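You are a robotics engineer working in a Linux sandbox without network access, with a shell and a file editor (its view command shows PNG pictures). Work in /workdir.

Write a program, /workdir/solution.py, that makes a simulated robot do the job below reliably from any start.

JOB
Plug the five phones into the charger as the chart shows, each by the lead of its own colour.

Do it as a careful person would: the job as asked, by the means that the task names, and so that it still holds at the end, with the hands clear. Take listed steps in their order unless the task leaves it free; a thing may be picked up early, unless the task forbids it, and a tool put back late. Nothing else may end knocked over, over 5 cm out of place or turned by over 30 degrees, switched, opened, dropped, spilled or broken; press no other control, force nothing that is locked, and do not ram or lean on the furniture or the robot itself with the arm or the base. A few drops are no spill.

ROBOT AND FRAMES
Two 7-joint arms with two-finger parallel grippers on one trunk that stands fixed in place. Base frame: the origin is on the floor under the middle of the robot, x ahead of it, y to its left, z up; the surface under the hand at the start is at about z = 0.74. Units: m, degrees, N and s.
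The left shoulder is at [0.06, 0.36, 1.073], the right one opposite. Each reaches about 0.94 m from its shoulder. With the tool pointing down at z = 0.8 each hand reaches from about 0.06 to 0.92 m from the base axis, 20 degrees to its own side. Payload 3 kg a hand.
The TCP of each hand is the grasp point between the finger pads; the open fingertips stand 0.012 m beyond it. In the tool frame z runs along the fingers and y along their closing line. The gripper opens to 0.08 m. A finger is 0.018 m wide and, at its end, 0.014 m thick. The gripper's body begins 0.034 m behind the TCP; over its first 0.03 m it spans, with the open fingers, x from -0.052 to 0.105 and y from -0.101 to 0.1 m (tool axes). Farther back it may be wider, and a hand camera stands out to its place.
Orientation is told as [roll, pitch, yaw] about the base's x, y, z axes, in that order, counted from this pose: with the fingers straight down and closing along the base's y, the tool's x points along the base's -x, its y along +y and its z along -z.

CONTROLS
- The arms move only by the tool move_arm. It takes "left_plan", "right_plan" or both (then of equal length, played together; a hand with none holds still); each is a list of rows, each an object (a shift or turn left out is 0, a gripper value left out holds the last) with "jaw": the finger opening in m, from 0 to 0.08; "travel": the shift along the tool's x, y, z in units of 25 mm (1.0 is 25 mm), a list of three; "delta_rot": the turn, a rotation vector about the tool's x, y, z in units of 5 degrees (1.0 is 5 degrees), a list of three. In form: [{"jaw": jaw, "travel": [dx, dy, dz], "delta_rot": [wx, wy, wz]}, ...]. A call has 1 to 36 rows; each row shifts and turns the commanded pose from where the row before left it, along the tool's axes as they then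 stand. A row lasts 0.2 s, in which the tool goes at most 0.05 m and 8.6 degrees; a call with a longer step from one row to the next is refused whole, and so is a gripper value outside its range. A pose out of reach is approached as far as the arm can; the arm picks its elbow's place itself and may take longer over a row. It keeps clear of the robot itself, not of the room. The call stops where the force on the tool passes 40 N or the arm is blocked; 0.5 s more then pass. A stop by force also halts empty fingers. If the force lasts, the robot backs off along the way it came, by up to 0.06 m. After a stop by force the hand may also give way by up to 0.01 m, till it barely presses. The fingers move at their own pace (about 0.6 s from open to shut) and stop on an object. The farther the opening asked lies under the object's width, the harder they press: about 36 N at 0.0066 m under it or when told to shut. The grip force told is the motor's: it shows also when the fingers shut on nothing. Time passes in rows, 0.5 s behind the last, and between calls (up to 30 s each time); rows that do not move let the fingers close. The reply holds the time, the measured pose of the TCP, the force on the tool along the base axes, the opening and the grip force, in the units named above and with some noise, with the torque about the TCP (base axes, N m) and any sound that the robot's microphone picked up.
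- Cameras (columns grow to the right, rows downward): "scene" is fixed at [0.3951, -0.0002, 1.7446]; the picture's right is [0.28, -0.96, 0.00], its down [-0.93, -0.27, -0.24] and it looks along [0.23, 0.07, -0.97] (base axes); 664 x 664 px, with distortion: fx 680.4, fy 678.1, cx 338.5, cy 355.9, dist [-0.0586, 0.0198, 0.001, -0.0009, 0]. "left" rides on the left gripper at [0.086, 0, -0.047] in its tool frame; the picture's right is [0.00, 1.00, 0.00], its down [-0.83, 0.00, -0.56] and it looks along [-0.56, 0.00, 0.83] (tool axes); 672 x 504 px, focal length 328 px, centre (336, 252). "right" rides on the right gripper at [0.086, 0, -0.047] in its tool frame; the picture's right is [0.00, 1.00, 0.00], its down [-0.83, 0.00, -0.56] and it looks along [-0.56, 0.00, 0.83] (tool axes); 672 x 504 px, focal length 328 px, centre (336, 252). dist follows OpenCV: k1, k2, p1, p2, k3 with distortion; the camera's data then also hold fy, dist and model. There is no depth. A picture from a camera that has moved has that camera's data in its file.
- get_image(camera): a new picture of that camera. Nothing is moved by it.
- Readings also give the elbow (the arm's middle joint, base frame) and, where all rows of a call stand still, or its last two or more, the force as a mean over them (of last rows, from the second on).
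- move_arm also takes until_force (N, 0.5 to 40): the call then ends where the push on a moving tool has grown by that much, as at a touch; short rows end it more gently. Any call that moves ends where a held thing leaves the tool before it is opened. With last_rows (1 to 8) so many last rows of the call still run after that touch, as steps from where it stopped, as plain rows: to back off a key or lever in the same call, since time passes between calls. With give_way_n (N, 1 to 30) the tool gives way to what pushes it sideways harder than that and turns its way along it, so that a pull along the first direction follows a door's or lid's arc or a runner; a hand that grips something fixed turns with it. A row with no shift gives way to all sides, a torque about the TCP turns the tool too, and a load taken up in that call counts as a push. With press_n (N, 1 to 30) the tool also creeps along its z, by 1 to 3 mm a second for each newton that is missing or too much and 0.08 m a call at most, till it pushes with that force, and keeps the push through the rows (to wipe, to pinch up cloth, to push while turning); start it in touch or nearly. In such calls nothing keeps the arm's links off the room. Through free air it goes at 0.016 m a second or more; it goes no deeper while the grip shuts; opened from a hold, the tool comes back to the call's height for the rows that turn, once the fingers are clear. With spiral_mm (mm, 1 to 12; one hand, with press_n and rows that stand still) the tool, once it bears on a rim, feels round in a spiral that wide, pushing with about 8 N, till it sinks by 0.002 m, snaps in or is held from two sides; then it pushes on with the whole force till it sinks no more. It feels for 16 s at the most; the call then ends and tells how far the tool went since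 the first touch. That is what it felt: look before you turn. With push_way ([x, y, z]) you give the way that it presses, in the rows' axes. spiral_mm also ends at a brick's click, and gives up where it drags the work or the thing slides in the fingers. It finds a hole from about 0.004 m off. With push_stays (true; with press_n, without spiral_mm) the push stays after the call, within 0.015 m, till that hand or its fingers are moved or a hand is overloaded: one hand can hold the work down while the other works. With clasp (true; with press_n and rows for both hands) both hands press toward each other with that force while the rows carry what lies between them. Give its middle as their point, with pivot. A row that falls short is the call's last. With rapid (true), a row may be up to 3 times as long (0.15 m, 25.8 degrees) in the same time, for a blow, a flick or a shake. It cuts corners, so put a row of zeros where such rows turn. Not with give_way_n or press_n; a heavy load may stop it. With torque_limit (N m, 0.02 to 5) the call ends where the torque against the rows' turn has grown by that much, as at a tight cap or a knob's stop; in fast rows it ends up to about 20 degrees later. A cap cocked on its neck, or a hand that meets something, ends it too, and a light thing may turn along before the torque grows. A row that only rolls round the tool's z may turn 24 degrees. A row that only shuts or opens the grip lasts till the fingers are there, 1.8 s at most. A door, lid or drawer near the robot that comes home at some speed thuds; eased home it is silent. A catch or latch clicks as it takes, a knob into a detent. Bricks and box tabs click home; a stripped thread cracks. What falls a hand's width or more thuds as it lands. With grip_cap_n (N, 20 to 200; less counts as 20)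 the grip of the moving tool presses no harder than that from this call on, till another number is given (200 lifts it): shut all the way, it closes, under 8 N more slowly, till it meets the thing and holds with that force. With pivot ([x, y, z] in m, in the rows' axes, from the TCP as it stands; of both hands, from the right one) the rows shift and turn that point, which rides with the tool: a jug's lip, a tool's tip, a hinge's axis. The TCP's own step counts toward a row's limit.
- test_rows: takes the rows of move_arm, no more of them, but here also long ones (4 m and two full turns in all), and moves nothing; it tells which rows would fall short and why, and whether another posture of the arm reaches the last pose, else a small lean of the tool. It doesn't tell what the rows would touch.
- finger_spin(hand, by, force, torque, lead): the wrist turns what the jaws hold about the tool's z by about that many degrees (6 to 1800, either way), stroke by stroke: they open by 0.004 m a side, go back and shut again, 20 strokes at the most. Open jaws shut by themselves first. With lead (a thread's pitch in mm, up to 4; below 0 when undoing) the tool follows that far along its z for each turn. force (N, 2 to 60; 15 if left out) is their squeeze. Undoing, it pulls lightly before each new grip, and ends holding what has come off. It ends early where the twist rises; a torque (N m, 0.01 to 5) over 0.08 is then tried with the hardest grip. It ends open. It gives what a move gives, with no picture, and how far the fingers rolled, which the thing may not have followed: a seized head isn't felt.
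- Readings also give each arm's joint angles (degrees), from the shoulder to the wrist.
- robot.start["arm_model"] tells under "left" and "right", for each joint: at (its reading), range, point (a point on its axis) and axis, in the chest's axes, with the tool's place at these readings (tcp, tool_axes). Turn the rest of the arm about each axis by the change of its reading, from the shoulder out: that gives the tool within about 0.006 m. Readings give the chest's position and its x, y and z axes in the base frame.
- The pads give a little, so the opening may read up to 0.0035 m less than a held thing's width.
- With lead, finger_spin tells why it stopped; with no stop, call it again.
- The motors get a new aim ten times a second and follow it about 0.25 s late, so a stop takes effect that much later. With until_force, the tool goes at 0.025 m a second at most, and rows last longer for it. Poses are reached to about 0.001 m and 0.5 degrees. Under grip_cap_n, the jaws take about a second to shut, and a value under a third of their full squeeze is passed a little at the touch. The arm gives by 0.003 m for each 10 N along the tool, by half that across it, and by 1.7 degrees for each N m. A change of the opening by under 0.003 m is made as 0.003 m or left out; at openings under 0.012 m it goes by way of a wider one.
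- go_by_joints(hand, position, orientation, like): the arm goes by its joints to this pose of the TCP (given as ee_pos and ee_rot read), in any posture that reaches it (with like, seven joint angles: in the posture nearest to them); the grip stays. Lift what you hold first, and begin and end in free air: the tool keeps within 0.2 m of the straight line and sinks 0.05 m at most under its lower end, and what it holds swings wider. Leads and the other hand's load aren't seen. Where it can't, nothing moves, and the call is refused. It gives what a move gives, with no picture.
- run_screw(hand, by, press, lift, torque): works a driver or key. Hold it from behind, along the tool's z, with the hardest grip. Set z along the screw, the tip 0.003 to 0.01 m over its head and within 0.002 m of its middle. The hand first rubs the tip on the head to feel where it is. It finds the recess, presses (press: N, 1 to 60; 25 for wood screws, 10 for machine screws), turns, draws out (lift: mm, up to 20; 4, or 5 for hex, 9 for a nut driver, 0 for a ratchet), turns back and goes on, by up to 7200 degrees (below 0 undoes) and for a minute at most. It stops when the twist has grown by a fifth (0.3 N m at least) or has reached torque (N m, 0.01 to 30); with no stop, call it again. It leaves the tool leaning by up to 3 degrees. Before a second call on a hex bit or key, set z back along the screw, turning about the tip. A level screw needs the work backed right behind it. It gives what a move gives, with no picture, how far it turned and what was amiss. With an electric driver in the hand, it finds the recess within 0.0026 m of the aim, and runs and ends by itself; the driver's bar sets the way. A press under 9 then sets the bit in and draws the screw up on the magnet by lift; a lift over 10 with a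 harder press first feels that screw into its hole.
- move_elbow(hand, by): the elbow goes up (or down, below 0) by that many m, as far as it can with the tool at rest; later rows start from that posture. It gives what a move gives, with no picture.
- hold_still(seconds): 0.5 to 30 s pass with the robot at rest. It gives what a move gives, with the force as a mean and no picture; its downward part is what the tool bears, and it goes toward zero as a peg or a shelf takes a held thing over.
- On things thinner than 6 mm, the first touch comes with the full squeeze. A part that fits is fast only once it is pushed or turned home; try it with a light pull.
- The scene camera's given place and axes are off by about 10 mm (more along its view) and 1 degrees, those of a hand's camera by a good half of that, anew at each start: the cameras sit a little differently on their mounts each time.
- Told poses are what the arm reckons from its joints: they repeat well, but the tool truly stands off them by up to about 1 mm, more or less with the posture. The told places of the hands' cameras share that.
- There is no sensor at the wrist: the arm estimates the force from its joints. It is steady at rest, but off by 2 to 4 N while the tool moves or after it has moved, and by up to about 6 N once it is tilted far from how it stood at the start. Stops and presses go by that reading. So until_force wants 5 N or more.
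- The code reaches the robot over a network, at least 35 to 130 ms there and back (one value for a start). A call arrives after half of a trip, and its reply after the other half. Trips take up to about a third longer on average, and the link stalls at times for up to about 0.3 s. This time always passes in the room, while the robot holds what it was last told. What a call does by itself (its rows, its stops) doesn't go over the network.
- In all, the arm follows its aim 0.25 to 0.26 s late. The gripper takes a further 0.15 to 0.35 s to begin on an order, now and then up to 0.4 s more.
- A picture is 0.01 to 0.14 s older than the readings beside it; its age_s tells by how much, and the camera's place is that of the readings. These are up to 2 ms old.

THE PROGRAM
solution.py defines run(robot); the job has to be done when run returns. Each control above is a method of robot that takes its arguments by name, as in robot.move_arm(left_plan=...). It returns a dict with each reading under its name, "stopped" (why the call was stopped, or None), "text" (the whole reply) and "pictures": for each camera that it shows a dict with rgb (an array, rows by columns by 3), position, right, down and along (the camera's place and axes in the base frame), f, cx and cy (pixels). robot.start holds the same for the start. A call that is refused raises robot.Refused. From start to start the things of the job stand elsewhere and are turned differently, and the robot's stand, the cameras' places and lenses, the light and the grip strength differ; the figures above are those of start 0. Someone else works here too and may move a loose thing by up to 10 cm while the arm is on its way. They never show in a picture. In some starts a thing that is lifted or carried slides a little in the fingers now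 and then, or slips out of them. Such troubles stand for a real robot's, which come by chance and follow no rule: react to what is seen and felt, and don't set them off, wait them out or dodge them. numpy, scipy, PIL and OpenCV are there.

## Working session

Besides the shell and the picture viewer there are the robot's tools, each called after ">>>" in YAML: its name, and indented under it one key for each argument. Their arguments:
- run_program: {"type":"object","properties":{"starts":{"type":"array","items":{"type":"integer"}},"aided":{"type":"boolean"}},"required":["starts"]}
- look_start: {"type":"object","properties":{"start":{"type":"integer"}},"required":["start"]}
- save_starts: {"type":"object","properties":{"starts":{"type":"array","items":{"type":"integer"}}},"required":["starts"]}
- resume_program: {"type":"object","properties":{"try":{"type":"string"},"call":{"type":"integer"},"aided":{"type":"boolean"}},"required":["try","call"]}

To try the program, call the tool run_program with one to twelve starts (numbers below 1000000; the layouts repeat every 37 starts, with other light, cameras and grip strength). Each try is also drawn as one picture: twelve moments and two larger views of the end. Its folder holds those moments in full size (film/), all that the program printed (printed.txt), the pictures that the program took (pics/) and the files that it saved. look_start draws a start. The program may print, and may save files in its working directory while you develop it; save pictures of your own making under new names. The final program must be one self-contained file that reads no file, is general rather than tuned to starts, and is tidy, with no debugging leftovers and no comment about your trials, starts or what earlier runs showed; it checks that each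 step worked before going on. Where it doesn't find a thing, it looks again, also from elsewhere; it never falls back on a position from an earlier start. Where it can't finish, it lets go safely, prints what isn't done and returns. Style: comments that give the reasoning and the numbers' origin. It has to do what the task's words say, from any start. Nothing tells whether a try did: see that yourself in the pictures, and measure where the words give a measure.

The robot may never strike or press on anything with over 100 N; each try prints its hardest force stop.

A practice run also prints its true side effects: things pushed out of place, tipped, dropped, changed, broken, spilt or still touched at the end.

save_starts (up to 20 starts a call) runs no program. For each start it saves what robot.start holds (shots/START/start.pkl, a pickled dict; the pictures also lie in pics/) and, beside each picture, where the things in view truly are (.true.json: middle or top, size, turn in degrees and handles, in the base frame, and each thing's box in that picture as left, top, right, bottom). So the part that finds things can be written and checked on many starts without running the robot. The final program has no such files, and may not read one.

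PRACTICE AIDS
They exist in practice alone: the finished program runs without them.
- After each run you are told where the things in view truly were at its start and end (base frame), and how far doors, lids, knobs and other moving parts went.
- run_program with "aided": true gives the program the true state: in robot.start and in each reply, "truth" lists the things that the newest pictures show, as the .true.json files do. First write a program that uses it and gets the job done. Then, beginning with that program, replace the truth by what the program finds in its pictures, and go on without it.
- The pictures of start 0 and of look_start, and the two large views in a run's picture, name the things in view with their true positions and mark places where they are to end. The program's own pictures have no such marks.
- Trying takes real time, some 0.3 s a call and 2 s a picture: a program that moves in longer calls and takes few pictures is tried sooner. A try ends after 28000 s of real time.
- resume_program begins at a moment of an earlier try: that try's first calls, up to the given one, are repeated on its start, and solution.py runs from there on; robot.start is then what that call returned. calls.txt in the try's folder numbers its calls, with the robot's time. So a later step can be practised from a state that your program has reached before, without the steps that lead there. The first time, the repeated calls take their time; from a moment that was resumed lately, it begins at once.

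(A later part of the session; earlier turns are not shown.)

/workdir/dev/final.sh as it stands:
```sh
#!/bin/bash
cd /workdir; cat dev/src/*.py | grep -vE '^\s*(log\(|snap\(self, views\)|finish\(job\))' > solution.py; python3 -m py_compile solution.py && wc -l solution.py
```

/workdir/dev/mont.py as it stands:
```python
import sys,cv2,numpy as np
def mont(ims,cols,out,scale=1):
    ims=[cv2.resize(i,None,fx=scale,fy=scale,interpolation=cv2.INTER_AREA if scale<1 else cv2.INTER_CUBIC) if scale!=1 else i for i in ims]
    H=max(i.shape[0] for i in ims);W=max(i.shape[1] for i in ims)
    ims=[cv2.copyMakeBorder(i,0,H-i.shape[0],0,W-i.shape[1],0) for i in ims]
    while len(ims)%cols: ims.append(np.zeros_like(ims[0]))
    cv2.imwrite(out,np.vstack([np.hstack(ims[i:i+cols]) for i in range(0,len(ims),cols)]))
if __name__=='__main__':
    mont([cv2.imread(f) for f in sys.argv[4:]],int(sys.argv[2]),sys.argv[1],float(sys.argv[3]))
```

```bash
cd /workdir && for s in 1086 245 1055 255 242 97 166 257; do echo "== $s"; python3 dev/lg.py -q runs/076_start$s | cut -c1-1600; done; grep -h -E "rolled|VETO|CANNOT|POP|STOP" runs/076_*/log.txt | head -30; ls runs/076_start166/pics | tail -4
```

```text
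== 1086
076_start1086: rS | wS | #2 wL -25,-108,-17 R WAIT MOVE p-18 t10 c0.1 ->-113,-41,25 [carried [ 0.7  -0.38] None] | bS | gL | #5 gS -109,71,20 R WAIT MOVE p-10 ->-103,149,25 [carried [-0.091  0.02 ] None] | #6 yL -137,121,34 R [spread 0.0216] D p-10 high c0.3 OK10 | gS | #8 rL -17,271,0 L WAIT cord MOVEcord@-44,272 p-10 c0.5 gap2.4 ->-118,258,0 [carried [ 0.544 -0.213] None] | yS | #10 rL -90,257,0 R [spread 0.0212] D p-10 high OK11 | #11 bL -86,-78,-28 R WAIT MOVE p-10 c0.2 ->-135,1,15 [carried [0.378 0.302] None] | #12 bL -130,2,6 R D p-10 high t-10 c0.3 gap16.8 <r10 p-0 z2.0 s0.75> OK10 | #13 wL -170,-34,44 R cord nearl0.47 nearl0.54 MOVEcord@-178,-78 p0 c0.7 gap2.8 ->-118,-73,-45 [carried [ 0.445 -0.213] None] | #14 wL -118,-28,49 R [spread 0.0192] D p-10 high c0.1 OK9 | #15 9:0 8:-1 4:5 3:5 2:5 1:5 0:6 7:-0 6:-0 5:1 | #16
== 245
076_start245: rS | wS | yS | bS | #4 yL -143,107,-30 R WAIT MOVE p-10 ->-123,71,-25 [carried [0.052 0.543] None] | gS | #6 bL -65,38,10 R WAIT MOVE p-10 high c0.3 ->-83,99,25 [carried [0.75 0.68] None] | #7 gL -28,81,41 R WAIT cord MOVEcord@-48,64 p-18 c0.7 gap2.5 ->-97,7,21 [carried [-0.66 -0.16] None] | #8 gL -71,14,19 R WAIT MOVE p-10 ->-103,9,16 [carried [ 0.426 -0.339] None] | #9 gL -99,7,13 R WAIT MOVE p-10 ->-123,0,8 [carried [-0.12 -0.63] None] | #10 yL -119,68,-64 R WAIT cord nearl0.78 MOVEcord@-132,91 p0 c0.5 gap1.9 ->-194,133,-63 [carried [ 0.014 -0.238] None] | bL | yL | rL | #14 gL -120,-72,-62 R [spread 0.0201] D p-10 high c0.3 OK11 | #15 wL -85,-189,15 R [spread 0.0205] D p-10 high OK11 | #16 9:1 8:1 4:5 3:5 2:5 1:5 0:6 7:-0 6:0 5:-0 | #17
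== 1055
076_start1055: rS | wS | bS | #3 rL -132,239,-31 L WAIT MOVE p-10 high c0.2 ->-128,270,-18 [carried [-0.574 -0.089] None] | yS | gL | #6 yL -97,144,-32 L WAIT MOVE p-10 ->-118,190,-18 [carried [-0.224 -0.378] None] | gS | #8 yL -96,169,-29 L [spread 0.0216] D p-10 high OK10 | #9 rL -121,261,-23 L [spread 0.0221] D p-10 high OK12 | #10 wL -71,-156,17 R WAIT nearl0.76 MOVE p-10 high c0.5 ->-178,-24,25 [POP] [carried [ 0.222 -0.213] None] [not plugged blue small] | #11 bS -64,-114,-72 L cord MOVEcord@-88,-45 p-18 c0.9 gap2.3 ->-163,-43,-51 [carried [ 0.524 -0.102] None] | bS | #13 bL -95,4,0 R WAIT MOVE p-10 high c0.4 ->-119,-37,-17 [carried [ 0.034 -0.02 ] None] | #14 bL -104,-35,-16 R WAIT MOVE p-10 ->-133,-39,-17 [carried [0.024 0.325] None] | #15 wL -159,-116,15 R [spread 0.021] D p-10 high c0.7 OK7 | #16 bL -113,-21,26 R [spread 0.0212] D p-10 high c0.2 OK10 | #17 9:-0 8:0 4:6 3:6 2:6 1:6 0:6 7:0 6:0 5:0 | #18
== 255
076_start255: rS | yS | wS | bS | #4 yL -164,122,-37 L WAIT MOVE p-10 high c0.1 ->-123,-29,-25 [carried [-0.301 -0.398] None] | gS | gL | #7 rL -112,250,-28 L [spread 0.0208] D p-10 high OK10 | #8 yL -125,-23,-60 L [spread 0.0221] D p-10 high OK12 | #9 bL -93,-71,42 R WAIT MOVE p-10 ->-118,-110,25 [carried [-0.212  0.547] None] | #10 wL -167,-77,48 L [spread 0.0211] D p-10 high OK11 | #11 bL -49,-77,21 R [spread 0.0218] D p-10 high OK11 | #12 9:1 8:1 4:6 3:5 2:5 1:6 0:5 7:1 6:0 5:0 | #13
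== 242
076_start242: rS | wS | #2 rL -126,226,-26 L WAIT MOVE p-10 ->-158,270,-17 [carried [0.62 0.28] None] | yS | #4 yL -112,119,1 L WAIT MOVE p-10 high ->-173,1,-25 [carried [0.308 0.45 ] None] | gS | #6 wL -19,-157,-7 R WAIT MOVE p-18 ->-203,-41,25 [carried [-0.0413 -0.7462] None] | gL | #8 bS -131,-100,23 R MOVE p-10 c0.8 ->-130,-140,7 [carried [-0.542 -0.14 ] None] | bS | #10 rL -146,251,-37 L [spread 0.0216] D p-10 high c0.1 OK10 | #11 yL -162,-1,-74 L [spread 0.0216] D p-10 high OK12 | #12 wL -159,-41,120 R WAIT MOVE p-10 c0.2 ->-95,-48,25 [carried [-0.413  0.383] None] | #13 bL -138,-45,28 R WAIT MOVE p-10 ->-148,-119,2 [carried [1.03 0.33] None] | #14 bL -120,-96,3 R WAIT MOVE p-10 ->-158,-119,0 [carried [0.93 0.34] None] | #15 wL -37,-83,35 R [spread 0.0205] D p-18 high c0.3 <r-2 p9 z-1.1 s0.80> OK9 | #16 bL -86,-48,-13 R [spread 0.0216] D p-10 high c0.3 OK12 | #17 9:1 8:1 4:5 3:5 2:6 1:6 0:6 7:-0 6:1 5:-1 | #18
== 97
076_start97: rS | yS | wS | bS | #4 yL -144,107,-30 R WAIT MOVE p-10 ->-123,71,-25 [carried [0.176 0.189] None] | gS | #6 bL -65,37,12 R WAIT MOVE p-10 high c0.3 ->-83,99,25 [carried [-0.04  -0.302] None] | #7 gL -29,81,41 R WAIT cord MOVEcord@-67,50 p-18 c0.7 gap1.8 ->-136,20,33 [carried [0.591 0.198] None] | #8 gL -74,37,26 R WAIT MOVE p-10 ->-103,9,14 [carried [ 0.174 -0.293] None] | #9 gL -97,9,13 R WAIT MOVE p-10 ->-123,0,7 [carried [-0.335 -0.233] None] | #10 yL -121,65,-66 R WAIT cord MOVEcord@-134,95 p0 c0.6 gap2.2 ->-168,145,-66 [carried [ 0.559 -0.44 ] None] | bL | yL | #13 gL -108,-78,-59 R [spread 0.0216] D p-10 high c0.2 OK8 | #14 rL -141,259,-22 R [spread 0.0212] D p-10 high OK9 | #15 wL -86,-187,14 R [spread 0.0209] D p-10 high OK9 | #16 9:1 8:-0 4:5 3:5 2:6 1:6 0:5 7:-0 6:1 5:1 | #17
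== 166
076_start166: rS | wS | bS | #3 rL -48,241,16 L WAIT MOVE p-10 ->-118,268,25 [carried [ 0.65 -0.03] None] | yS | gS | #6 bL -36,-14,-44 L cord MOVEcord@-53,5 p-25 c0.7 gap1.8 ->-72,77,-27 [carried [ 0.423 -0.032] None] | #7 gL -85,52,-25 L WAIT MOVE p-10 high [STOP stopped in row 5 (left hand): the held thing left the tool; the commanded pose is now the  [-0.096  0.057  0.066]] | #8 yL -141,80,64 L WAIT MOVE p-10 high c0.2 ->-143,9,22 [carried [ 0.277 -0.235] None] | #9 bL -71,75,16 L WAIT MOVE p-10 c0.6 ->-100,-30,-25 [carried [-0.023  0.296] None] | gL | #11 rL -88,252,2 L [spread 0.0221] D p-10 high OK9 | #12 yL -118,6,-22 R [spread 0.0215] D p-10 high c0.2 OK8 | bL | #14 wL -92,-206,-3 R [spread 0.021] D p-10 high OK8 | #15 9:0 8:0 4:5 3:5 2:5 1:6 0:6 7:1 6:0 5:-0 | #16
== 257
076_start257: rS | bS | #2 wL -56,-218,-25 R WAIT MOVE p-10 ->-113,-179,-19 [carried [0.087 0.214] None] | wS | #4 rL -149,179,-29 L WAIT MOVE p-10 high c0.5 ->-208,260,-12 [carried [-0.452 -0.411] None] | yS | #6 yL -89,123,-30 L WAIT MOVE p-10 ->-168,180,-17 [carried [0.048 0.085] None] | gS | #8 wL -84,-168,-3 R WAIT MOVE p-10 ->-128,-189,-7 [carried [0.13 0.7 ] None] | bL | #10 gL -125,-77,-61 R D p-10 high <r-0 p5 z-1.0 s0.72> OK9 | #11 yL -156,162,-37 R [spread 0.0213] D p-10 high OK9 | #12 wL -106,-169,12 R [spread 0.0213] D p-10 high OK9 | #13 rL -173,156,-56 L [spread 0.0217] D p-10 high c0.5 OK10 | #14 9:-0 8:0 4:5 3:5 2:5 1:5 0:6 7:0 6:1 5:-0 | #15
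  POP
  STOP stopped in row 5 (left hand): the held thing left the tool; the commanded pose is now the  [-0.096  0.057  0.066]
490_left.json
490_left.png
492_right.json
492_right.png
```

```bash
cd /workdir && python3 dev/mont.py v/a.png 2 1.0 runs/076_start166/pics/490_left.png runs/076_start166/pics/492_right.png
```

```text
(no output)
```

View /workdir/v/a.png

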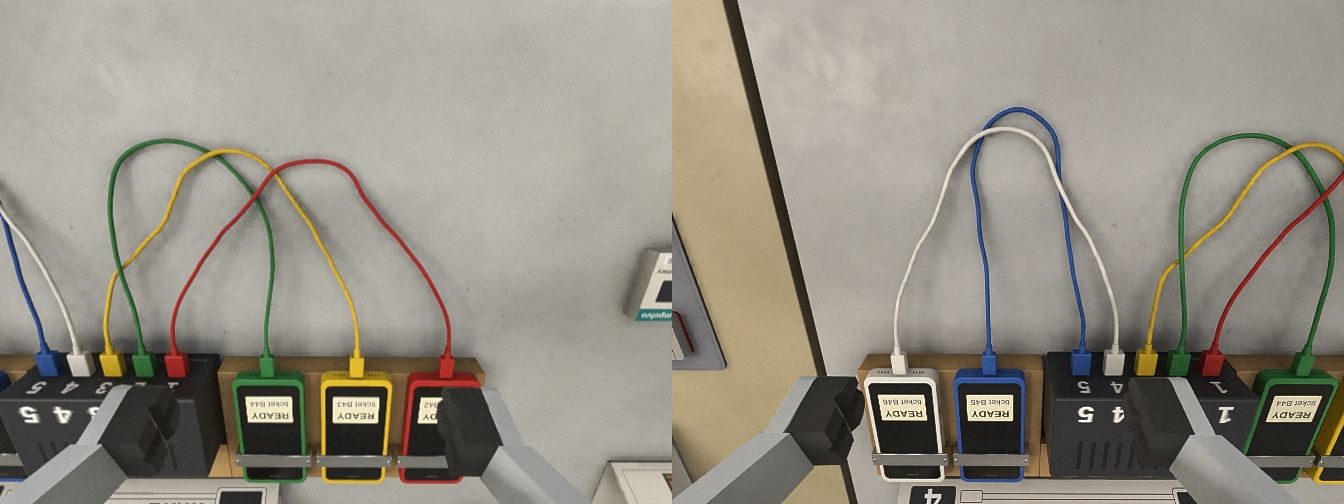

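```bash
cd /workdir && cat dev/src/b_cam.py dev/src/c_pads.py dev/src/d_rack.py dev/src/e_chart.py
```

```text
# ---------------------------------------------------------------- geometry and pictures

def tool_axes(roll=0.0, pitch=0.0, yaw=0.0):
    """The tool's axes (columns) for angles as the robot tells them."""
    turn = Rotation.from_euler("xyz", [roll, pitch, yaw], degrees=True).as_matrix()
    return turn @ np.diag([-1.0, 1.0, -1.0])


def unit(v):
    return v / np.maximum(np.linalg.norm(v, axis=-1, keepdims=True), 1e-12)


def wrap(angle):
    return (angle + 180.0) % 360.0 - 180.0


def bearing(v):
    return np.degrees(np.arctan2(v[1], v[0]))


def grid(*axes):
    """All combinations of the given values, as an array of shape (n1, n2, ..., len(axes))."""
    return np.stack(np.meshgrid(*axes, indexing="ij"), axis=-1)


def lookup(image, uv, outside=0.0):
    """The image's values at the pixel places uv (any shape, last axis column and row)."""
    flat = np.asarray(uv, np.float32).reshape(-1, 2)
    count = len(flat)
    # OpenCV's maps may not be over 32767 long, so the points are folded into rows.
    flat = np.pad(flat, ((0, -count % 256), (0, 0))).reshape(-1, 256, 2)
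    values = cv2.remap(image, flat, None, cv2.INTER_LINEAR,
                       borderMode=cv2.BORDER_CONSTANT, borderValue=(outside,) * 4)
    tail = image.shape[2:]
    return values.reshape((-1,) + tail)[:count].reshape(np.shape(uv)[:-1] + tail)


def blur(image, sigma):
    return cv2.GaussianBlur(image, (0, 0), sigma)


class Frame:
    """A place with axes: x ahead, y to the left, z up when its angles are zero."""

    def __init__(self, origin, yaw=0.0, pitch=0.0):
        self.origin, self.yaw = np.array(origin, float), yaw
        self.axes = Rotation.from_euler("xyz", [0.0, pitch, yaw], degrees=True).as_matrix()

    def world(self, local):
        return self.origin + np.asarray(local, float) @ self.axes.T

    def local(self, world):
        return (np.asarray(world, float) - self.origin) @ self.axes


def distance(frame, other):
    return np.linalg.norm(frame.origin - other.origin)


class View:
    """A hand camera's picture and place. mount is the camera's shift (m) and turn (rad)
    from its told place, in its own axes."""

    def __init__(self, picture, mount):
        self.picture = picture
        told = np.column_stack([picture["right"], picture["down"], picture["along"]])
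        self.position = picture["position"] + told @ mount[:3]
        self.axes = told @ Rotation.from_rotvec(mount[3:]).as_matrix()
        self.focal = picture["f"]
        self.centre = np.array([picture["cx"], picture["cy"]])
        self.rgb = picture["rgb"]

    def grey(self):
        return self.rgb.astype(np.float32).mean(axis=2)

    def project(self, points):
        local = (points - self.position) @ self.axes
        return self.centre + self.focal * local[..., :2] / np.maximum(local[..., 2:], MM)

    def sees(self, points, margin=4):
        uv = self.project(points)
        size = np.array(self.rgb.shape[1::-1])
        return np.all((uv >= margin) & (uv < size - margin), axis=-1)

    def on_level(self, uv, z):
        """Where the lines of sight through the pixels uv meet the level z."""
        flat = (np.asarray(uv, float) - self.centre) / self.focal
        rays = flat @ self.axes[:, :2].T + self.axes[:, 2]
        return self.position + rays * (z - self.position[2]) / np.minimum(rays[..., 2:], -1e-3)


def in_tool_frame(picture):
    """The same picture, with the camera's told place given in the tool's axes."""
    tcp, axes = picture["tcp"], picture["tool_axes"]
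    turned = {key: picture[key] @ axes for key in ("right", "down", "along")}
    return dict(picture, position=(picture["position"] - tcp) @ axes, **turned)


def summit(values):
    """The place of the highest value along the last axis, refined by a parabola."""
    k = np.clip(values.argmax(axis=-1), 1, values.shape[-1] - 2)[..., None]
    before, top, after = (np.take_along_axis(values, k + i, -1)[..., 0] for i in (-1, 0, 1))
    bend = np.maximum(2 * top - before - after, 1e-9)
    return k[..., 0] + np.clip((after - before) / (2 * bend), -1, 1)


# ---------------------------------------------------------------- finger pads

# The dark side of a pad that faces the camera, in tool axes: it lies half a finger's
# width from the TCP, is PAD_THICK across, and runs from PAD_END back to PAD_ROOT.
PAD_SIDE, PAD_THICK, PAD_END, PAD_ROOT = 10.6 * MM, 8.05 * MM, 8.75 * MM, -5 * MM


def pad_edges(gap):
    """Points on the pads' dark outline, and the way from dark to pale at each."""
    points, outward = [], []
    for side in (-1, 1):
        for z in np.linspace(PAD_ROOT, PAD_END - 1.5 * MM, 10):
            points.append([PAD_SIDE, side * (gap / 2 + PAD_THICK), z])
            outward.append([0, side, 0])
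        for y in np.linspace(2 * MM, PAD_THICK - MM, 10):
            points.append([PAD_SIDE, side * (gap / 2 + y), PAD_END])
            outward.append([0, 0, 1])
    return np.array(points), np.array(outward, float)


def find_pads(pictures):
    """Find the pads in pictures with different openings, taken against the pale table.

    Returns a first mount (its shift only) and the edges seen, or None."""
    pictures = [in_tool_frame(picture) for picture in pictures]
    # The camera may sit 10 mm beside its told place, and three times that along its view.
    shifts = grid(*[np.arange(-n, n + 1) * s * MM for n, s in ((14, 1), (14, 1), (22, 1.5))])
    shifts = shifts.reshape(-1, 3)
    score = np.zeros(len(shifts))
    for picture in pictures:
        view = View(picture, np.zeros(6))
        light = np.log(blur(view.grey(), 1.5) + 10)
        points, outward = pad_edges(picture["gap"])
        moved = points - (shifts @ view.axes.T)[:, None]
        step = (lookup(light, view.project(moved + MM * outward), np.nan)
                - lookup(light, view.project(moved - MM * outward), np.nan))
        score += np.clip(np.nan_to_num(step), -0.6, 0.6).mean(axis=1) / len(pictures)
    # A pad is under half as bright as what borders it: a true fit scores nearly 0.6.
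    if score.max() < 0.4:
        return None
    mount = np.r_[shifts[score > score.max() - 0.01].mean(axis=0), np.zeros(3)]
    edges = []
    offsets = np.arange(-8, 8.1, 0.5)
    for picture in pictures:
        view = View(picture, mount)
        points, outward = pad_edges(picture["gap"])
        uv = view.project(points)
        along = unit(view.project(points + MM * np.cross(outward, [1, 0, 0])) - uv)
        normal = along[:, ::-1] * [1, -1]
        normal *= np.sign(np.sum(normal * (view.project(points + MM * outward) - uv), 1))[:, None]
        profile = lookup(blur(view.grey(), 0.8), uv[:, None] + offsets[:, None] * normal[:, None])
        found = offsets[0] + 0.5 * summit(np.gradient(profile, axis=1))
        edges.append((picture, points, uv + found[:, None] * normal, normal))
    return mount, edges


def pad_errors(edges, mount):
    """How far (px) the edges seen lie from where this mount puts them."""
    return np.concatenate([np.sum((View(picture, mount).project(points) - uv) * normal, axis=1)
                           for picture, points, uv, normal in edges])


# ---------------------------------------------------------------- the rack

# The rack's frame: origin on the table under port 3, x into the rack, y to the left.
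# Sockets 0 to 4 are the charger's ports 1 to 5, sockets 5 to 9 the phones from the left.
PORTS = 5
PORT_Z, PHONE_TOP, CHARGER_TOP = 33.8 * MM, 41.3 * MM, 62.8 * MM
SOCKETS = np.array([[0, y * MM, PORT_Z] for y in (60, 30, 0, -30, -60, 313, 229, 145, -145, -229)])
CHARGER_HALF = 88 * MM
RACK_RIGHT, RACK_LEFT = -270 * MM, 354 * MM


def find_rack(views):
    """The rack's place within a few millimetres, from the pale labels on the five dark
    screens and the dark charger between them. None if that pattern is not in view."""
    cell = 2 * MM
    xs, ys = np.arange(0.45, 1.1, cell), np.arange(-0.75, 0.75, cell)
    x, y = np.moveaxis(grid(np.arange(0, 0.1, cell), np.arange(RACK_RIGHT, RACK_LEFT, cell)), -1, 0)
    aside = np.abs(y[..., None] - SOCKETS[PORTS:, 1]).min(axis=-1)
    # A label is 44 by 32 mm and begins 20 mm from the phone's port.
    label = (aside < 0.020) & (abs(x - 0.036) < 0.014)
    screen = (aside < 0.026) & ((abs(x - 0.072) < 0.016) | (abs(x - 0.013) < 0.004))
    dark = screen | ((abs(y) < 0.05) & (abs(x - 0.08) < 0.015))
    pattern = (label / label.sum() - dark / dark.sum()).astype(np.float32)
    best = (0.0, None)
    for yaw in np.arange(-15, 15.1, 1.0):
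        turned = Frame([0, 0, TABLE_Z + PHONE_TOP], yaw)
        points = turned.world(grid(xs, ys, [0.0])[:, :, 0])
        total, count = 0.0, 0
        for view in views:
            light = np.log(view.grey() + 10)
            light = np.clip(light - np.median(light), -0.8, 0.2) + 0.3
            total = total + lookup(light, view.project(points))
            count = count + view.sees(points)
        mean = (total / np.maximum(count, 1)).astype(np.float32)
        _, score, _, (col, row) = cv2.minMaxLoc(cv2.matchTemplate(mean, pattern, cv2.TM_CCORR))
        if score > best[0]:
            origin = turned.world([xs[row], ys[col] - RACK_RIGHT, -PHONE_TOP])
            best = (score, Frame(origin, yaw))
    # The whole pattern scores about 0.8; shifted by one phone it scores under 0.5.
    return best[1] if best[0] > 0.5 else None


def find_socket(view, rack, socket, reach):
    """The pixel of a socket's middle, looked for within reach of its expected place."""
    cell = 0.2 * MM
    on_charger = socket < PORTS
    # Every socket is a dark opening with a pale rim 0.7 mm wide.
    half = np.array([2.95, 6.7] if on_charger else [2.0, 4.8]) * MM
    nz, ny = np.ceil((half + 1.8 * MM) / cell).astype(int)
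    cells = np.abs(grid(np.arange(-nz, nz + 1), np.arange(-ny, ny + 1))) * cell
    outside = (cells - half).max(axis=-1)
    rim = (outside > 0) & (outside < 0.7 * MM)
    dark = (outside < -0.2 * MM) & (outside > -1.2 * MM)
    if on_charger:
        dark |= (outside > 0.9 * MM) & (outside < 1.8 * MM)
    pattern = (rim / rim.sum() - dark / dark.sum()).astype(np.float32)
    more = int(reach / cell)
    zs, ys = (np.arange(-n - more, n + more + 1) * cell for n in (nz, ny))
    points = rack.world(SOCKETS[socket] + grid(zs, ys, [0.0])[:, :, 0, ::-1])
    uv = view.project(points)
    if not view.sees(points).all() or behind_fingers(view, points[::8, ::8]).any():
        return None
    light = np.log(lookup(view.grey(), uv) + 20)
    score = blur(cv2.matchTemplate(light, pattern, cv2.TM_CCORR), 1.0)
    row, col = np.unravel_index(score.argmax(), score.shape)
    if score[row, col] < 0.05 or not (0 < row < 2 * more and 0 < col < 2 * more):
        return None
    dz, dy = ((summit(line) - more) * cell for line in (score[:, col], score[row]))
    return view.project(rack.world(SOCKETS[socket] + [0, dy, dz]))


def behind_fingers(view, points):
    """Which points the fingers hide from the camera."""
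    tcp, axes, gap = (view.picture[key] for key in ("tcp", "tool_axes", "gap"))
    eye, ends = (view.position - tcp) @ axes, (points - tcp) @ axes
    hidden = np.zeros(points.shape[:-1], bool)
    for x in np.linspace(-PAD_SIDE, PAD_SIDE, 5):
        share = (x - eye[0]) / np.minimum(ends[..., 0] - eye[0], -1e-6)
        _, y, z = np.moveaxis(eye + share[..., None] * (ends - eye), -1, 0)
        # A finger is 14 mm thick at its end and thickens outward behind the pad.
        outer = gap / 2 + 15 * MM + 1.2 * np.maximum(-z - 4 * MM, 0)
        hidden |= (share < 1) & (z < PAD_END + MM) & (abs(y) > gap / 2 - 3 * MM) & (abs(y) < outer)
    return hidden


def fit_rack(pictures, edges, mount, rack):
    """Fit the camera's mount and the rack's place to the sockets and the pads together.

    Returns mount, rack and the number of sightings that agree with them."""
    def unpack(p):
        return p[:6], Frame(p[6:9], p[9])

    def errors(p, seen):
        mount, rack = unpack(p)
        views = [View(picture, mount) for picture in pictures]
        off = [views[i].project(rack.world(SOCKETS[socket])) - uv for i, socket, uv in seen]
        # The pads' 80 points tell about as much as 10 free ones; the rest are weak priors.
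        return np.r_[np.ravel(off), 0.35 * pad_errors(edges, mount), mount[3:] / 0.02,
                     (rack.origin[2] - TABLE_Z) / (2 * MM)]

    p = np.r_[mount, rack.origin, rack.yaw]
    for reach in (7 * MM, 3 * MM, 2 * MM):
        mount, rack = unpack(p)
        seen = []
        for i, picture in enumerate(pictures):
            view = View(picture, mount)
            for socket in range(len(SOCKETS)):
                sight = rack.world(SOCKETS[socket]) - view.position
                # Farther off or more aslant, a rim is thinner than a pixel.
                if np.linalg.norm(sight) < 0.27 and unit(sight) @ rack.axes[:, 0] > 0.55:
                    uv = find_socket(view, rack, socket, reach)
                    if uv is not None:
                        seen.append((i, socket, uv))
        if len(seen) < 6:
            return mount, rack, 0
        scale = np.r_[[0.01] * 9, 1.0]
        p = least_squares(errors, p, args=(seen,), loss="soft_l1", f_scale=0.7, x_scale=scale).x
    off = np.linalg.norm(errors(p, seen)[:2 * len(seen)].reshape(-1, 2), axis=1)
    return *unpack(p), int(np.sum(off < 2.0))


# ---------------------------------------------------------------- colours and the chart

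# Hue, and the least saturation that counts: about half that of the lead, and for yellow
# more than beige furniture has. Both hold once the table's grey is made neutral.
HUES = {"red": (1, 0.34), "yellow": (47, 0.48), "green": (128, 0.22), "blue": (221, 0.32)}


def balanced(view, neutral):
    """The picture, scaled so that the median colour at the points neutral is (1, 1, 1)."""
    rgb = blur(view.rgb.astype(np.float32), 0.6) + 1
    shown = neutral[view.sees(neutral)]
    samples = lookup(rgb, view.project(shown)) if len(shown) else rgb.reshape(-1, 3)
    rgb /= np.median(samples, axis=0)
    # A channel at the sensor's limit would tint what is white, so it counts as the brightest one.
    return np.where(view.rgb >= 250, rgb.max(axis=2, keepdims=True), rgb)


def tints(rgb):
    """How surely (0 to 1) each pixel is red, yellow, green or blue, along the last axis."""
    hue, saturation, _ = cv2.split(cv2.cvtColor(rgb, cv2.COLOR_RGB2HSV))
    return np.dstack([np.clip((saturation - least) / 0.12 + 0.5, 0, 1) * (abs(wrap(hue - own)) < 26)
                      for own, least in HUES.values()])


def name_colours(shares):
    """Give five things the five colours, from each one's share of the four tints.

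    White is the one with no tint. None if any of them is in doubt."""
    shares = np.column_stack([shares, 0.25 - np.max(shares, axis=1)])
    things, colours = linear_sum_assignment(-shares)
    if shares[things, colours].min() < 0.12:
        return None
    return [COLOURS[c] for c in colours]


def table_before(y):
    return grid(np.arange(-0.25, -0.01, 0.005), y + np.arange(-0.25, 0.25, 0.005), [0.0]).reshape(-1, 3)


def read_phones(views):
    """The colours of the phones from left to right, from the rims beside their screens."""
    shares = []
    for socket in SOCKETS[PORTS:]:
        # The rim is the outer 4 mm of a phone 66 mm wide.
        rim = grid(np.arange(10, 70, 3.0), [-32, -31, -30, 30, 31, 32], [0.0]).reshape(-1, 3) * MM
        rim += [0, socket[1], PHONE_TOP]
        view = min(views, key=lambda v: abs(v.position[1] - socket[1]) + ~v.sees(rim).all())
        tint = tints(balanced(view, table_before(view.position[1])))
        shares.append(lookup(tint, view.project(rim)).mean(axis=0))
    return name_colours(np.array(shares))


def read_chart(view):
    """The colour that the chart gives to each of the charger's ports, or None.

    The number printed over each port is cut out of the picture and looked for on the
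    chart; the lead drawn to the left of where it is found tells the colour."""
    rgb = balanced(view, table_before(0.0))
    grey = rgb.mean(axis=2)
    # The chart leans back by 37 degrees behind the rack. Up to 0.1 m off this plane, it
    # only looks larger or smaller, and the sizes tried below cover that.
    board = Frame([0.25, 0, 0.107], pitch=-53)
    cells = board.world(grid(np.arange(0.2, -0.25, -MM), np.arange(0.4, -0.4, -MM), [0.0])[:, :, 0])
    # The charger is blacked out, lest a number find itself.
    charger = view.project(grid([0, 0.09], [-CHARGER_HALF, CHARGER_HALF], [0, CHARGER_TOP]))
    rest = cv2.fillConvexPoly(grey.copy(), cv2.convexHull(np.int32(charger).reshape(-1, 2)), 0)
    chart = lookup(rest, view.project(cells))
    places, sizes = [], []
    for socket in SOCKETS[:PORTS]:
        best = (0.0, None, None)
        # The chart's digits are 1.4 times as large as the charger's, which are 19 mm high.
        for tall, wide in itertools.product(1.4 * 1.09 ** np.arange(-4, 4), (0.87, 1.0, 1.15)):
            xs = np.arange(30, 8, -1 / tall) * MM
            ys = np.arange(11, -11, -1 / (tall * wide)) * MM + socket[1]
            digit = lookup(grey, view.project(grid(xs, ys, [CHARGER_TOP])[:, :, 0]))
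            score = cv2.matchTemplate(chart, digit, cv2.TM_CCOEFF_NORMED)
            # A blank patch correlates with anything, so it has to have contrast as well.
            score *= cv2.matchTemplate(chart, digit, cv2.TM_CCOEFF) > 0.2 * digit.size * digit.var()
            _, top, _, corner = cv2.minMaxLoc(score)
            if top > best[0]:
                best = (top, np.add(corner, np.array(digit.shape[::-1]) // 2), tall * wide / 1.4)
        if best[0] < 0.7:
            return None
        places.append(best[1])
        sizes.append(best[2])
    places, size = np.array(places), np.median(sizes)
    # The five digits stand in one column, 35 mm under each other.
    if np.ptp(places[:, 0]) > 35 or np.diff(np.sort(places[:, 1])).min() < 18:
        return None
    tint = lookup(tints(rgb), view.project(cells))
    # The drawn plug is 25 by 12 mm and begins 33 mm left of the digit.
    plug = grid(np.arange(-56, -36), np.arange(-7, 14)).reshape(-1, 2) * size
    return name_colours(np.array([lookup(tint, place + plug).mean(axis=0) for place in places]))
```

```bash
cd /workdir && cat dev/src/f_table.py dev/src/h_setup.py
```

```text
# ---------------------------------------------------------------- the leads on the table

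# A plug's body (length, width, height) and the length of its metal tongue.
Shape = namedtuple("Shape", "length width height tongue")
SHAPES = {"large": Shape(24 * MM, 17 * MM, 9 * MM, 9 * MM),
          "small": Shape(21 * MM, 13 * MM, 8 * MM, 7 * MM)}
CORD = 4 * MM
LEAD = 0.48     # from the middle of one plug to that of the other
STEP = 6 * MM   # between the points at which a cord is followed
ROOM = 7 * MM   # how much wider than a thing the fingers are opened to take it
# frame: on the table under the middle of the body, x along the tongue.
Plug = namedtuple("Plug", "colour kind frame score")


def patch(xs, ys, step=1.5):
    """Points that fill a rectangle on the table, given by its limits in mm."""
    lines = [np.linspace(a, b, max(2, round((b - a) / step) + 1)) for a, b in (xs, ys)]
    return grid(*lines, [0.0]).reshape(-1, 3) * MM


def both_sides(points):
    return np.vstack([points, points * [1, -1, 1]])


def sleeve(plug):
    """The frame where the cord leaves the stiff sleeve behind the plug's body."""
    return Frame(plug.frame.world([-SHAPES[plug.kind].length / 2 - 8 * MM, 0, 0]), plug.frame.yaw)


class TableMap:
    """The table before the rack as seen from above, put together from some views.

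    bodies and cords tell for each cell and colour how surely a plug's body, or any part
    of that lead, lies there; seen tells where the views show the table at all."""

    def __init__(self, views, seated, low, high, cell):
        self.low, self.cell = np.array(low, float), cell
        self.ground = grid(np.arange(low[0], high[0], cell), np.arange(low[1], high[1], cell),
                           [0.0])[:, :, 0]
        shape = self.ground.shape[:2]
        bodies, cords = (np.zeros(shape + (5,), np.float32) for _ in range(2))
        steepest = np.zeros(shape)
        for view in views:
            steep = unit(view.position - self.ground)[..., 2] * self.shown(view, seated)
            better = steep > steepest
            if better.any():
                bodies[better], cords[better] = (layer[better] for layer in self.layers(view, steep > 0))
                steepest[better] = steep[better]
        self.seen = (steepest > 0).astype(np.float32)
        self.bodies, self.cords = ({colour: layers[..., i].copy() for i, colour in enumerate(COLOURS)}
                                   for layers in (bodies, cords))
        self.followed = {}
        self.others = {colour: np.delete(cords, i, axis=2).max(axis=2) for i, colour in enumerate(COLOURS)}

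    def shown(self, view, seated):
        """The cells that neither the fingers, the rack nor a seated plug hide."""
        points = self.ground + 4 * MM * UP
        x, y, _ = np.moveaxis(self.ground, -1, 0)
        hidden = behind_fingers(view, points) | ((x > -MM) & (y > RACK_RIGHT) & (y < RACK_LEFT))
        for z in PORT_Z + np.array([-4, 4]) * MM:
            x, y, _ = np.moveaxis(view.on_level(view.project(points), z), -1, 0)
            for socket in seated:
                hidden |= (x > -0.028) & (abs(y - SOCKETS[socket, 1]) < 0.011)
        return view.sees(points) & ~hidden

    def layers(self, view, shown):
        rgb = balanced(view, self.ground[shown][::7])
        tint = tints(rgb)
        foot, cord, top = (view.project(self.ground + z * MM * UP) for z in (2.0, 3.5, 7.5))
        # A body fills its footprint from foot to top; asking for both takes away the
        # sides that a slanting view shows.
        bodies = np.minimum(lookup(tint, foot), lookup(tint, top))
        white = [np.maximum(self.whiteness(lookup(rgb, uv), shown), self.burnt_out(lookup(view.rgb, uv)))
                 for uv in (top, cord)]
        return np.dstack([bodies, white[0]]), np.dstack([lookup(tint, cord), white[1]])

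    def whiteness(self, rgb, shown):
        """The top of a white lead is a quarter brighter than the bare table round it."""
        pale = rgb.min(axis=2)
        grey = shown & (pale > 0.82 * rgb.max(axis=2))
        bare = grey & (pale > 0.3)
        sigma = 9 * MM / self.cell
        for tolerance in (0.25, 0.1, 0.06):
            weight = bare.astype(np.float32)
            ratio = pale * (blur(weight, sigma) + 0.02) / (blur(weight * pale, sigma) + 0.02)
            bare = grey & (abs(ratio - 1) < tolerance)
        return np.clip((ratio - 1.05) / 0.09, 0, 1) * grey

    def burnt_out(self, rgb):
        """In an overexposed picture the table is as bright as a white lead. That is then told
        by the shade round it, which leaves no room for a disc 5 mm wider than a plug."""
        pale = rgb.min(axis=2).astype(np.float32)
        disc = cv2.getStructuringElement(cv2.MORPH_ELLIPSE, (round(22 * MM / self.cell) + 1,) * 2)
        around = cv2.morphologyEx(blur(pale, 0.7 * MM / self.cell), cv2.MORPH_OPEN, disc)
        return np.clip((pale - 240) / 8, 0, 1) * np.clip((pale - around - 6) / 6, 0, 1)

    def at(self, layer, points):
        return lookup(layer, (points[..., 1::-1] - self.low[::-1]) / self.cell)

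    def best_fit(self, colour, kind, layers, places, yaws):
        """The plug that fits best among these places and headings; one in full view scores 0.9."""
        body, cord, may_be_body, may_be_cord = layers
        length, width = (size / 2 / MM for size in SHAPES[kind][:2])
        along, across = (1 - length, length - 1), (1.5 - width, width - 1.5)
        parts = [(0.3, may_be_body, patch(along, across, 4)),
                 (0.35, may_be_body, both_sides(patch(along, (width - 2, width - 0.6), 2.5))),
                 (-0.35, body, both_sides(patch(along, (width + 0.6, width + 2), 2.5))),
                 (0.15, may_be_body, patch((length - 2, length - 0.6), across, 2)),
                 (-0.2, body, patch((length + 0.6, length + 2), across, 2)),
                 # The cord leaves at the back, between two shoulders, and not in front.
                 (-0.15, body, both_sides(patch((-length - 3, -length - 1), (4, width), 2))),
                 (0.2, may_be_cord, patch((-length - 22, -length - 4), (-0.5, 0.5), 3)),
                 (-0.2, cord, patch((length + 10, length + 20), (-0.5, 0.5), 3))]
        turns = Rotation.from_euler("z", yaws, degrees=True).as_matrix().transpose(0, 2, 1)
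        scores = sum(weight * self.at(layer, places[:, None, None] + points @ turns).mean(axis=2)
                     for weight, layer, points in parts)
        # The best fits lie on a small plateau; its middle is the plug's place.
        i, j = np.unravel_index(scores.argmax(), scores.shape)
        rows, cols = np.nonzero(scores > scores[i, j] - 0.01)
        near = abs(wrap(yaws[cols] - yaws[j])) < 15
        yaw = yaws[j] + wrap(yaws[cols[near]] - yaws[j]).mean()
        return Plug(colour, kind, Frame(places[rows[near]].mean(axis=0), wrap(yaw)), scores[i, j])

    def plugs(self, colour, kinds):
        """What looks like a plug of this colour and one of these kinds, the likeliest first."""
        body, cord = self.bodies[colour], self.cords[colour]
        # Under another lead, or out of view, there may be a plug or not.
        unknown = 0.55 * np.maximum(self.others[colour], 1 - self.seen)
        layers = body, cord, np.maximum(body, unknown), np.maximum(cord, unknown)
        # A cord is too thin to fill more than 0.4 of this blur.
        bulk = blur(body, 4 * MM / self.cell)
        found = []
        for _ in range(6):
            peak = np.unravel_index(bulk.argmax(), bulk.shape)
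            if bulk[peak] < 0.45:
                break
            centre = self.ground[peak]
            bulk[np.linalg.norm(self.ground - centre, axis=2) < 12 * MM] = 0
            fits = []
            for kind in kinds:
                fit = self.best_fit(colour, kind, layers, centre + patch((-7.5, 7.5), (-7.5, 7.5)),
                                    np.arange(-180.0, 180, 10))
                places = fit.frame.world(patch((-2, 2), (-1.5, 1.5), 0.5))
                fits.append(self.best_fit(colour, kind, layers, places,
                                          fit.frame.yaw + np.arange(-9.0, 9.1, 1.5)))
            found.append(max(fits, key=lambda plug: plug.score))
        kept = []
        for plug in sorted(found, key=lambda plug: -plug.score):
            if all(distance(plug.frame, other.frame) > 12 * MM for other in kept):
                kept.append(plug)
        return kept

    def trace(self, colour, starts):
        """Frames on the cord of this colour, STEP apart, from one of the frames in starts
        backward as far as it is seen. Many ways are tried side by side, so that the cord
        is found again behind a crossing."""
        seen = np.clip(2 * blur(self.cords[colour], 1.5 * MM / self.cell), 0, 1.5)
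        # A step on the cord gains up to 0.8, a hidden one loses 0.2, one on bare table 0.7.
        gain = np.maximum(seen - 0.7, 0.5 * np.maximum(self.others[colour], 1 - self.seen) - 0.7)
        # 36 degrees in a step is a bend of 10 mm radius, the tightest that a cord takes.
        turns = np.arange(-36.0, 36.1, 6)
        paths = np.array([[[*start.origin[:2], start.yaw]] for start in starts])
        scores, best = np.zeros(len(paths)), (0.0, paths[0])
        for _ in range(round(LEAD / STEP)):
            yaws = paths[:, -1, 2:] + turns
            ways = np.stack([np.cos(np.radians(yaws)), np.sin(np.radians(yaws))], axis=-1)
            places = paths[:, -1:, :2] - STEP * ways
            # A stretch that was passed before does not count again.
            passed = np.linalg.norm(places[:, :, None] - paths[:, None, :-2, :2], axis=-1) <= 5 * MM
            gained = np.where(passed.any(axis=-1), -0.7, self.at(gain, places))
            new = (scores[:, None] + gained - (turns / 36) ** 2).ravel()
            ends = np.dstack([places, yaws]).reshape(-1, 3)
            # Of the ways that end alike, within 2 mm and 12 degrees, the best one goes on.
            order = np.argsort(-new)
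            _, firsts = np.unique(ends[order] // [2 * MM, 2 * MM, 12], axis=0, return_index=True)
            keep = order[np.sort(firsts)[:80]]
            paths, scores = np.hstack([paths[keep // len(turns)], ends[keep, None]]), new[keep]
            best = max(best, (scores[0], paths[0]), key=lambda entry: entry[0])
            if scores[0] < best[0] - 5:
                break
        path = best[1]
        yaws = (path[1:, 2] + np.r_[path[2:, 2], path[-1, 2]][:len(path) - 1]) / 2
        return [Frame([x, y, 0], wrap(yaw)) for (x, y, _), yaw in zip(path[1:], yaws)]

    def follow_cord(self, plug):
        """The frames on a plug's cord; they point to the plug."""
        if plug not in self.followed:
            self.followed[plug] = self.trace(plug.colour, [sleeve(plug)])
        return self.followed[plug]

    def far_end(self, colour, kind, starts):
        """A stand-in for a plug that cannot be made out: the end of its cord, followed from
        the lead's other end. None if much of the cord is not seen either."""
        frames = self.trace(colour, starts)
        if len(frames) * STEP > LEAD - 0.14:
            return Plug(colour, kind, Frame(frames[-1].origin, wrap(frames[-1].yaw + 180)), 0.0)
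        return None

    def passes_under(self, plug, colour):
        """The first frame at which the plug's cord passes under the lead of this colour; None
        if there is none within 0.12 m of the plug."""
        for frame in [sleeve(plug)] + self.follow_cord(plug)[:17]:
            points = frame.world(patch((-2, 2), (0, 0), 2))
            if np.any(self.at(self.cords[colour], points) > self.at(self.cords[plug.colour], points) + 0.3):
                return frame
        return None

    def untwisted(self, plug, other):
        """Where to lay a plug whose cord goes over that of a nearby one, and then back under
        it. None if their cords are not twisted in that way."""
        if plug.colour == other.colour or distance(plug.frame, other.frame) > 0.06:
            return None
        over, under = self.passes_under(other, plug.colour), self.passes_under(plug, other.colour)
        if not (over and under and distance(over, plug.frame) < distance(under, plug.frame)):
            return None
        # It belongs on the side where its cord comes out from under the other one; 50 mm off,
        # there is room for a finger between them.
        above = min(self.follow_cord(other), key=lambda frame: distance(frame, under))
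        return Frame(other.frame.world([0, np.copysign(0.05, wrap(under.yaw - above.yaw)), 0]))

    def in_the_way(self, plug, length):
        """Where anything lies but this plug and that length of its cord."""
        mine = np.zeros(self.seen.shape, np.uint8)
        cord = [frame.origin for frame in self.follow_cord(plug)[:round(length / STEP)]]
        # A slanting view smears a plug to 28 mm across, and its cord to 12.
        for line, width in ((plug.frame.world([[-0.01, 0, 0], [0.01, 0, 0]]), 28 * MM),
                            (np.array([plug.frame.origin] + cord), 12 * MM)):
            cells = np.int32((line[:, 1::-1] - self.low[::-1]) / self.cell)
            cv2.polylines(mine, [cells], False, 1, round(width / self.cell))
        return np.maximum(self.others[plug.colour], self.cords[plug.colour] * (1 - mine))

    def area(self, layer, frame, along, across):
        """The area (mm2) that the layer covers of a rectangle in this frame, given by
        its limits along and its half width, in mm."""
        covered = self.at(layer, frame.world(patch(along, (-across, across)))) > 0.5
        return covered.mean() * (along[1] - along[0]) * 2 * across


def is_plugged(views, socket, colour, kind):
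    """Whether the views show a plug of this colour in the socket; None if none shows the place."""
    shape = SHAPES[kind]
    # From where the cameras look, the back of a plug is seen against wood or the dark charger.
    back = patch((3 - shape.length / MM, 9 - shape.length / MM), (-3.5, 3.5))
    back += SOCKETS[socket] + shape.height / 2 * UP
    views = [view for view in views if view.sees(back).all() and not behind_fingers(view, back).any()]
    if not views:
        return None
    view = min(views, key=lambda v: abs(v.position[1] - SOCKETS[socket, 1]))
    rgb = lookup(balanced(view, table_before(view.position[1])), view.project(back))
    if colour == "white":
        return bool(np.mean(rgb.min(axis=1) > np.maximum(0.55, 0.8 * rgb.max(axis=1))) > 0.5)
    return bool(tints(rgb[None])[..., COLOURS.index(colour)].mean() > 0.5)


# ---------------------------------------------------------------- getting to know the place

class Unfinished(Exception):
    """The job cannot be carried on; the message says why."""


def calibrate_on_pads(arm):
    """A first mount for the camera, from the pads seen shut and open against the table."""
    for x, y in ((0.46, 0.20), (0.49, 0.10), (0.46, 0.30), (0.52, 0.25)):
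        arm.move((np.array([x, y * arm.side, TABLE_Z + 0.16]), tool_axes(pitch=22)), jaw=0.0, rest=3)
        shut = arm.picture()
        arm.grip(OPEN)
        found = find_pads([shut, arm.picture()])
        if found:
            arm.mount, arm.pad_edges = found
            return
    raise Unfinished(f"the {arm.hand} camera does not show the finger pads")


def locate_rack(arms):
    """Calibrate both cameras roughly and find the rack, from other poses if need be."""
    for x, y, z in ((0.58, 0.10, 0.25), (0.52, 0.16, 0.31), (0.64, 0.16, 0.31)):
        views = []
        for arm in arms:
            if arm.pad_edges is None:
                calibrate_on_pads(arm)
            views.append(arm.look_from([x, y * arm.side, TABLE_Z + z], tool_axes(pitch=-10)))
            arm.park()
        rack = find_rack(views)
        if rack:
            return rack
    raise Unfinished("the charger and the phones were not found")


def calibrate_on_rack(arm, rack):
    """Fit mount and rack to near views of the sockets, so that what this arm's camera
    and joints get wrong cancels out when it aims at one."""
    # Places of the TCP in the rack's frame (y toward the arm's own side), and its pitch.
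    first = [(-0.10, 0.10, 0.134, -10), (-0.05, 0.23, 0.084, -10), (-0.05, 0.13, 0.084, -10),
             (-0.05, 0.02, 0.084, -10), (-0.10, 0.04, 0.084, -20)]
    more = [(-0.07, 0.06, 0.094, -15), (-0.04, 0.09, 0.104, 0), (-0.07, 0.18, 0.094, -15)]
    pictures = []
    for places in (first, more):
        for x, y, z, pitch in places:
            view = arm.look_from(rack.world([x, y * arm.side, z]), tool_axes(0, pitch, rack.yaw))
            pictures.append(view.picture)
        mount, fitted, agreeing = fit_rack(pictures, arm.pad_edges, arm.mount, rack)
        # Ten unknowns; twelve sightings give twenty-four numbers for them.
        if agreeing >= 12:
            arm.mount, arm.frame = mount, fitted
            return
    raise Unfinished(f"the {arm.hand} camera does not show the sockets")


def learn_sockets(arms):
    """The socket that each plug (colour, kind) belongs in."""
    for x, y, z, pitch in ((-0.02, 0.05, 0.30, -15), (-0.06, 0.10, 0.34, -22), (-0.04, 0.0, 0.25, -25)):
        views = []
        for arm in arms:
            views.append(arm.look_from([x, y * arm.side + 0.02, z], tool_axes(pitch=pitch)))
            arm.park()
        phones = read_phones(views)
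        charts = [chart for chart in map(read_chart, views) if chart]
        if phones and charts and charts[0] == charts[-1]:
            return {(colour, "large" if socket < PORTS else "small"): socket
                    for socket, colour in enumerate(charts[0] + phones)}
    raise Unfinished("the chart or the phones' colours could not be read")
```

```bash
cd /workdir && dev/final.sh && awk 'length>108' solution.py; grep -nE "log\(|snap\(|finish\(|pickle|open\(" solution.py; python3 - <<'E'
import ast,re
s=open('/workdir/solution.py').read(); t=ast.parse(s)
names=set()
for n in ast.walk(t):
    if isinstance(n,(ast.FunctionDef,ast.ClassDef)): names.add(n.name)
    if isinstance(n,ast.Name) and isinstance(n.ctx,ast.Store): names.add(n.id)
print([n for n in names if len(re.findall(r'\b'+n+r'\b',s))<2])
E
cp solution.py dev/final_v12.py; md5sum solution.py
```

```text
1720 solution.py
168:        light = np.log(blur(view.grey(), 1.5) + 10)
228:            light = np.log(view.grey() + 10)
261:    light = np.log(lookup(view.grey(), uv) + 20)
['run']
42cffe747583d56001d913eff9e88e7d  solution.py
```

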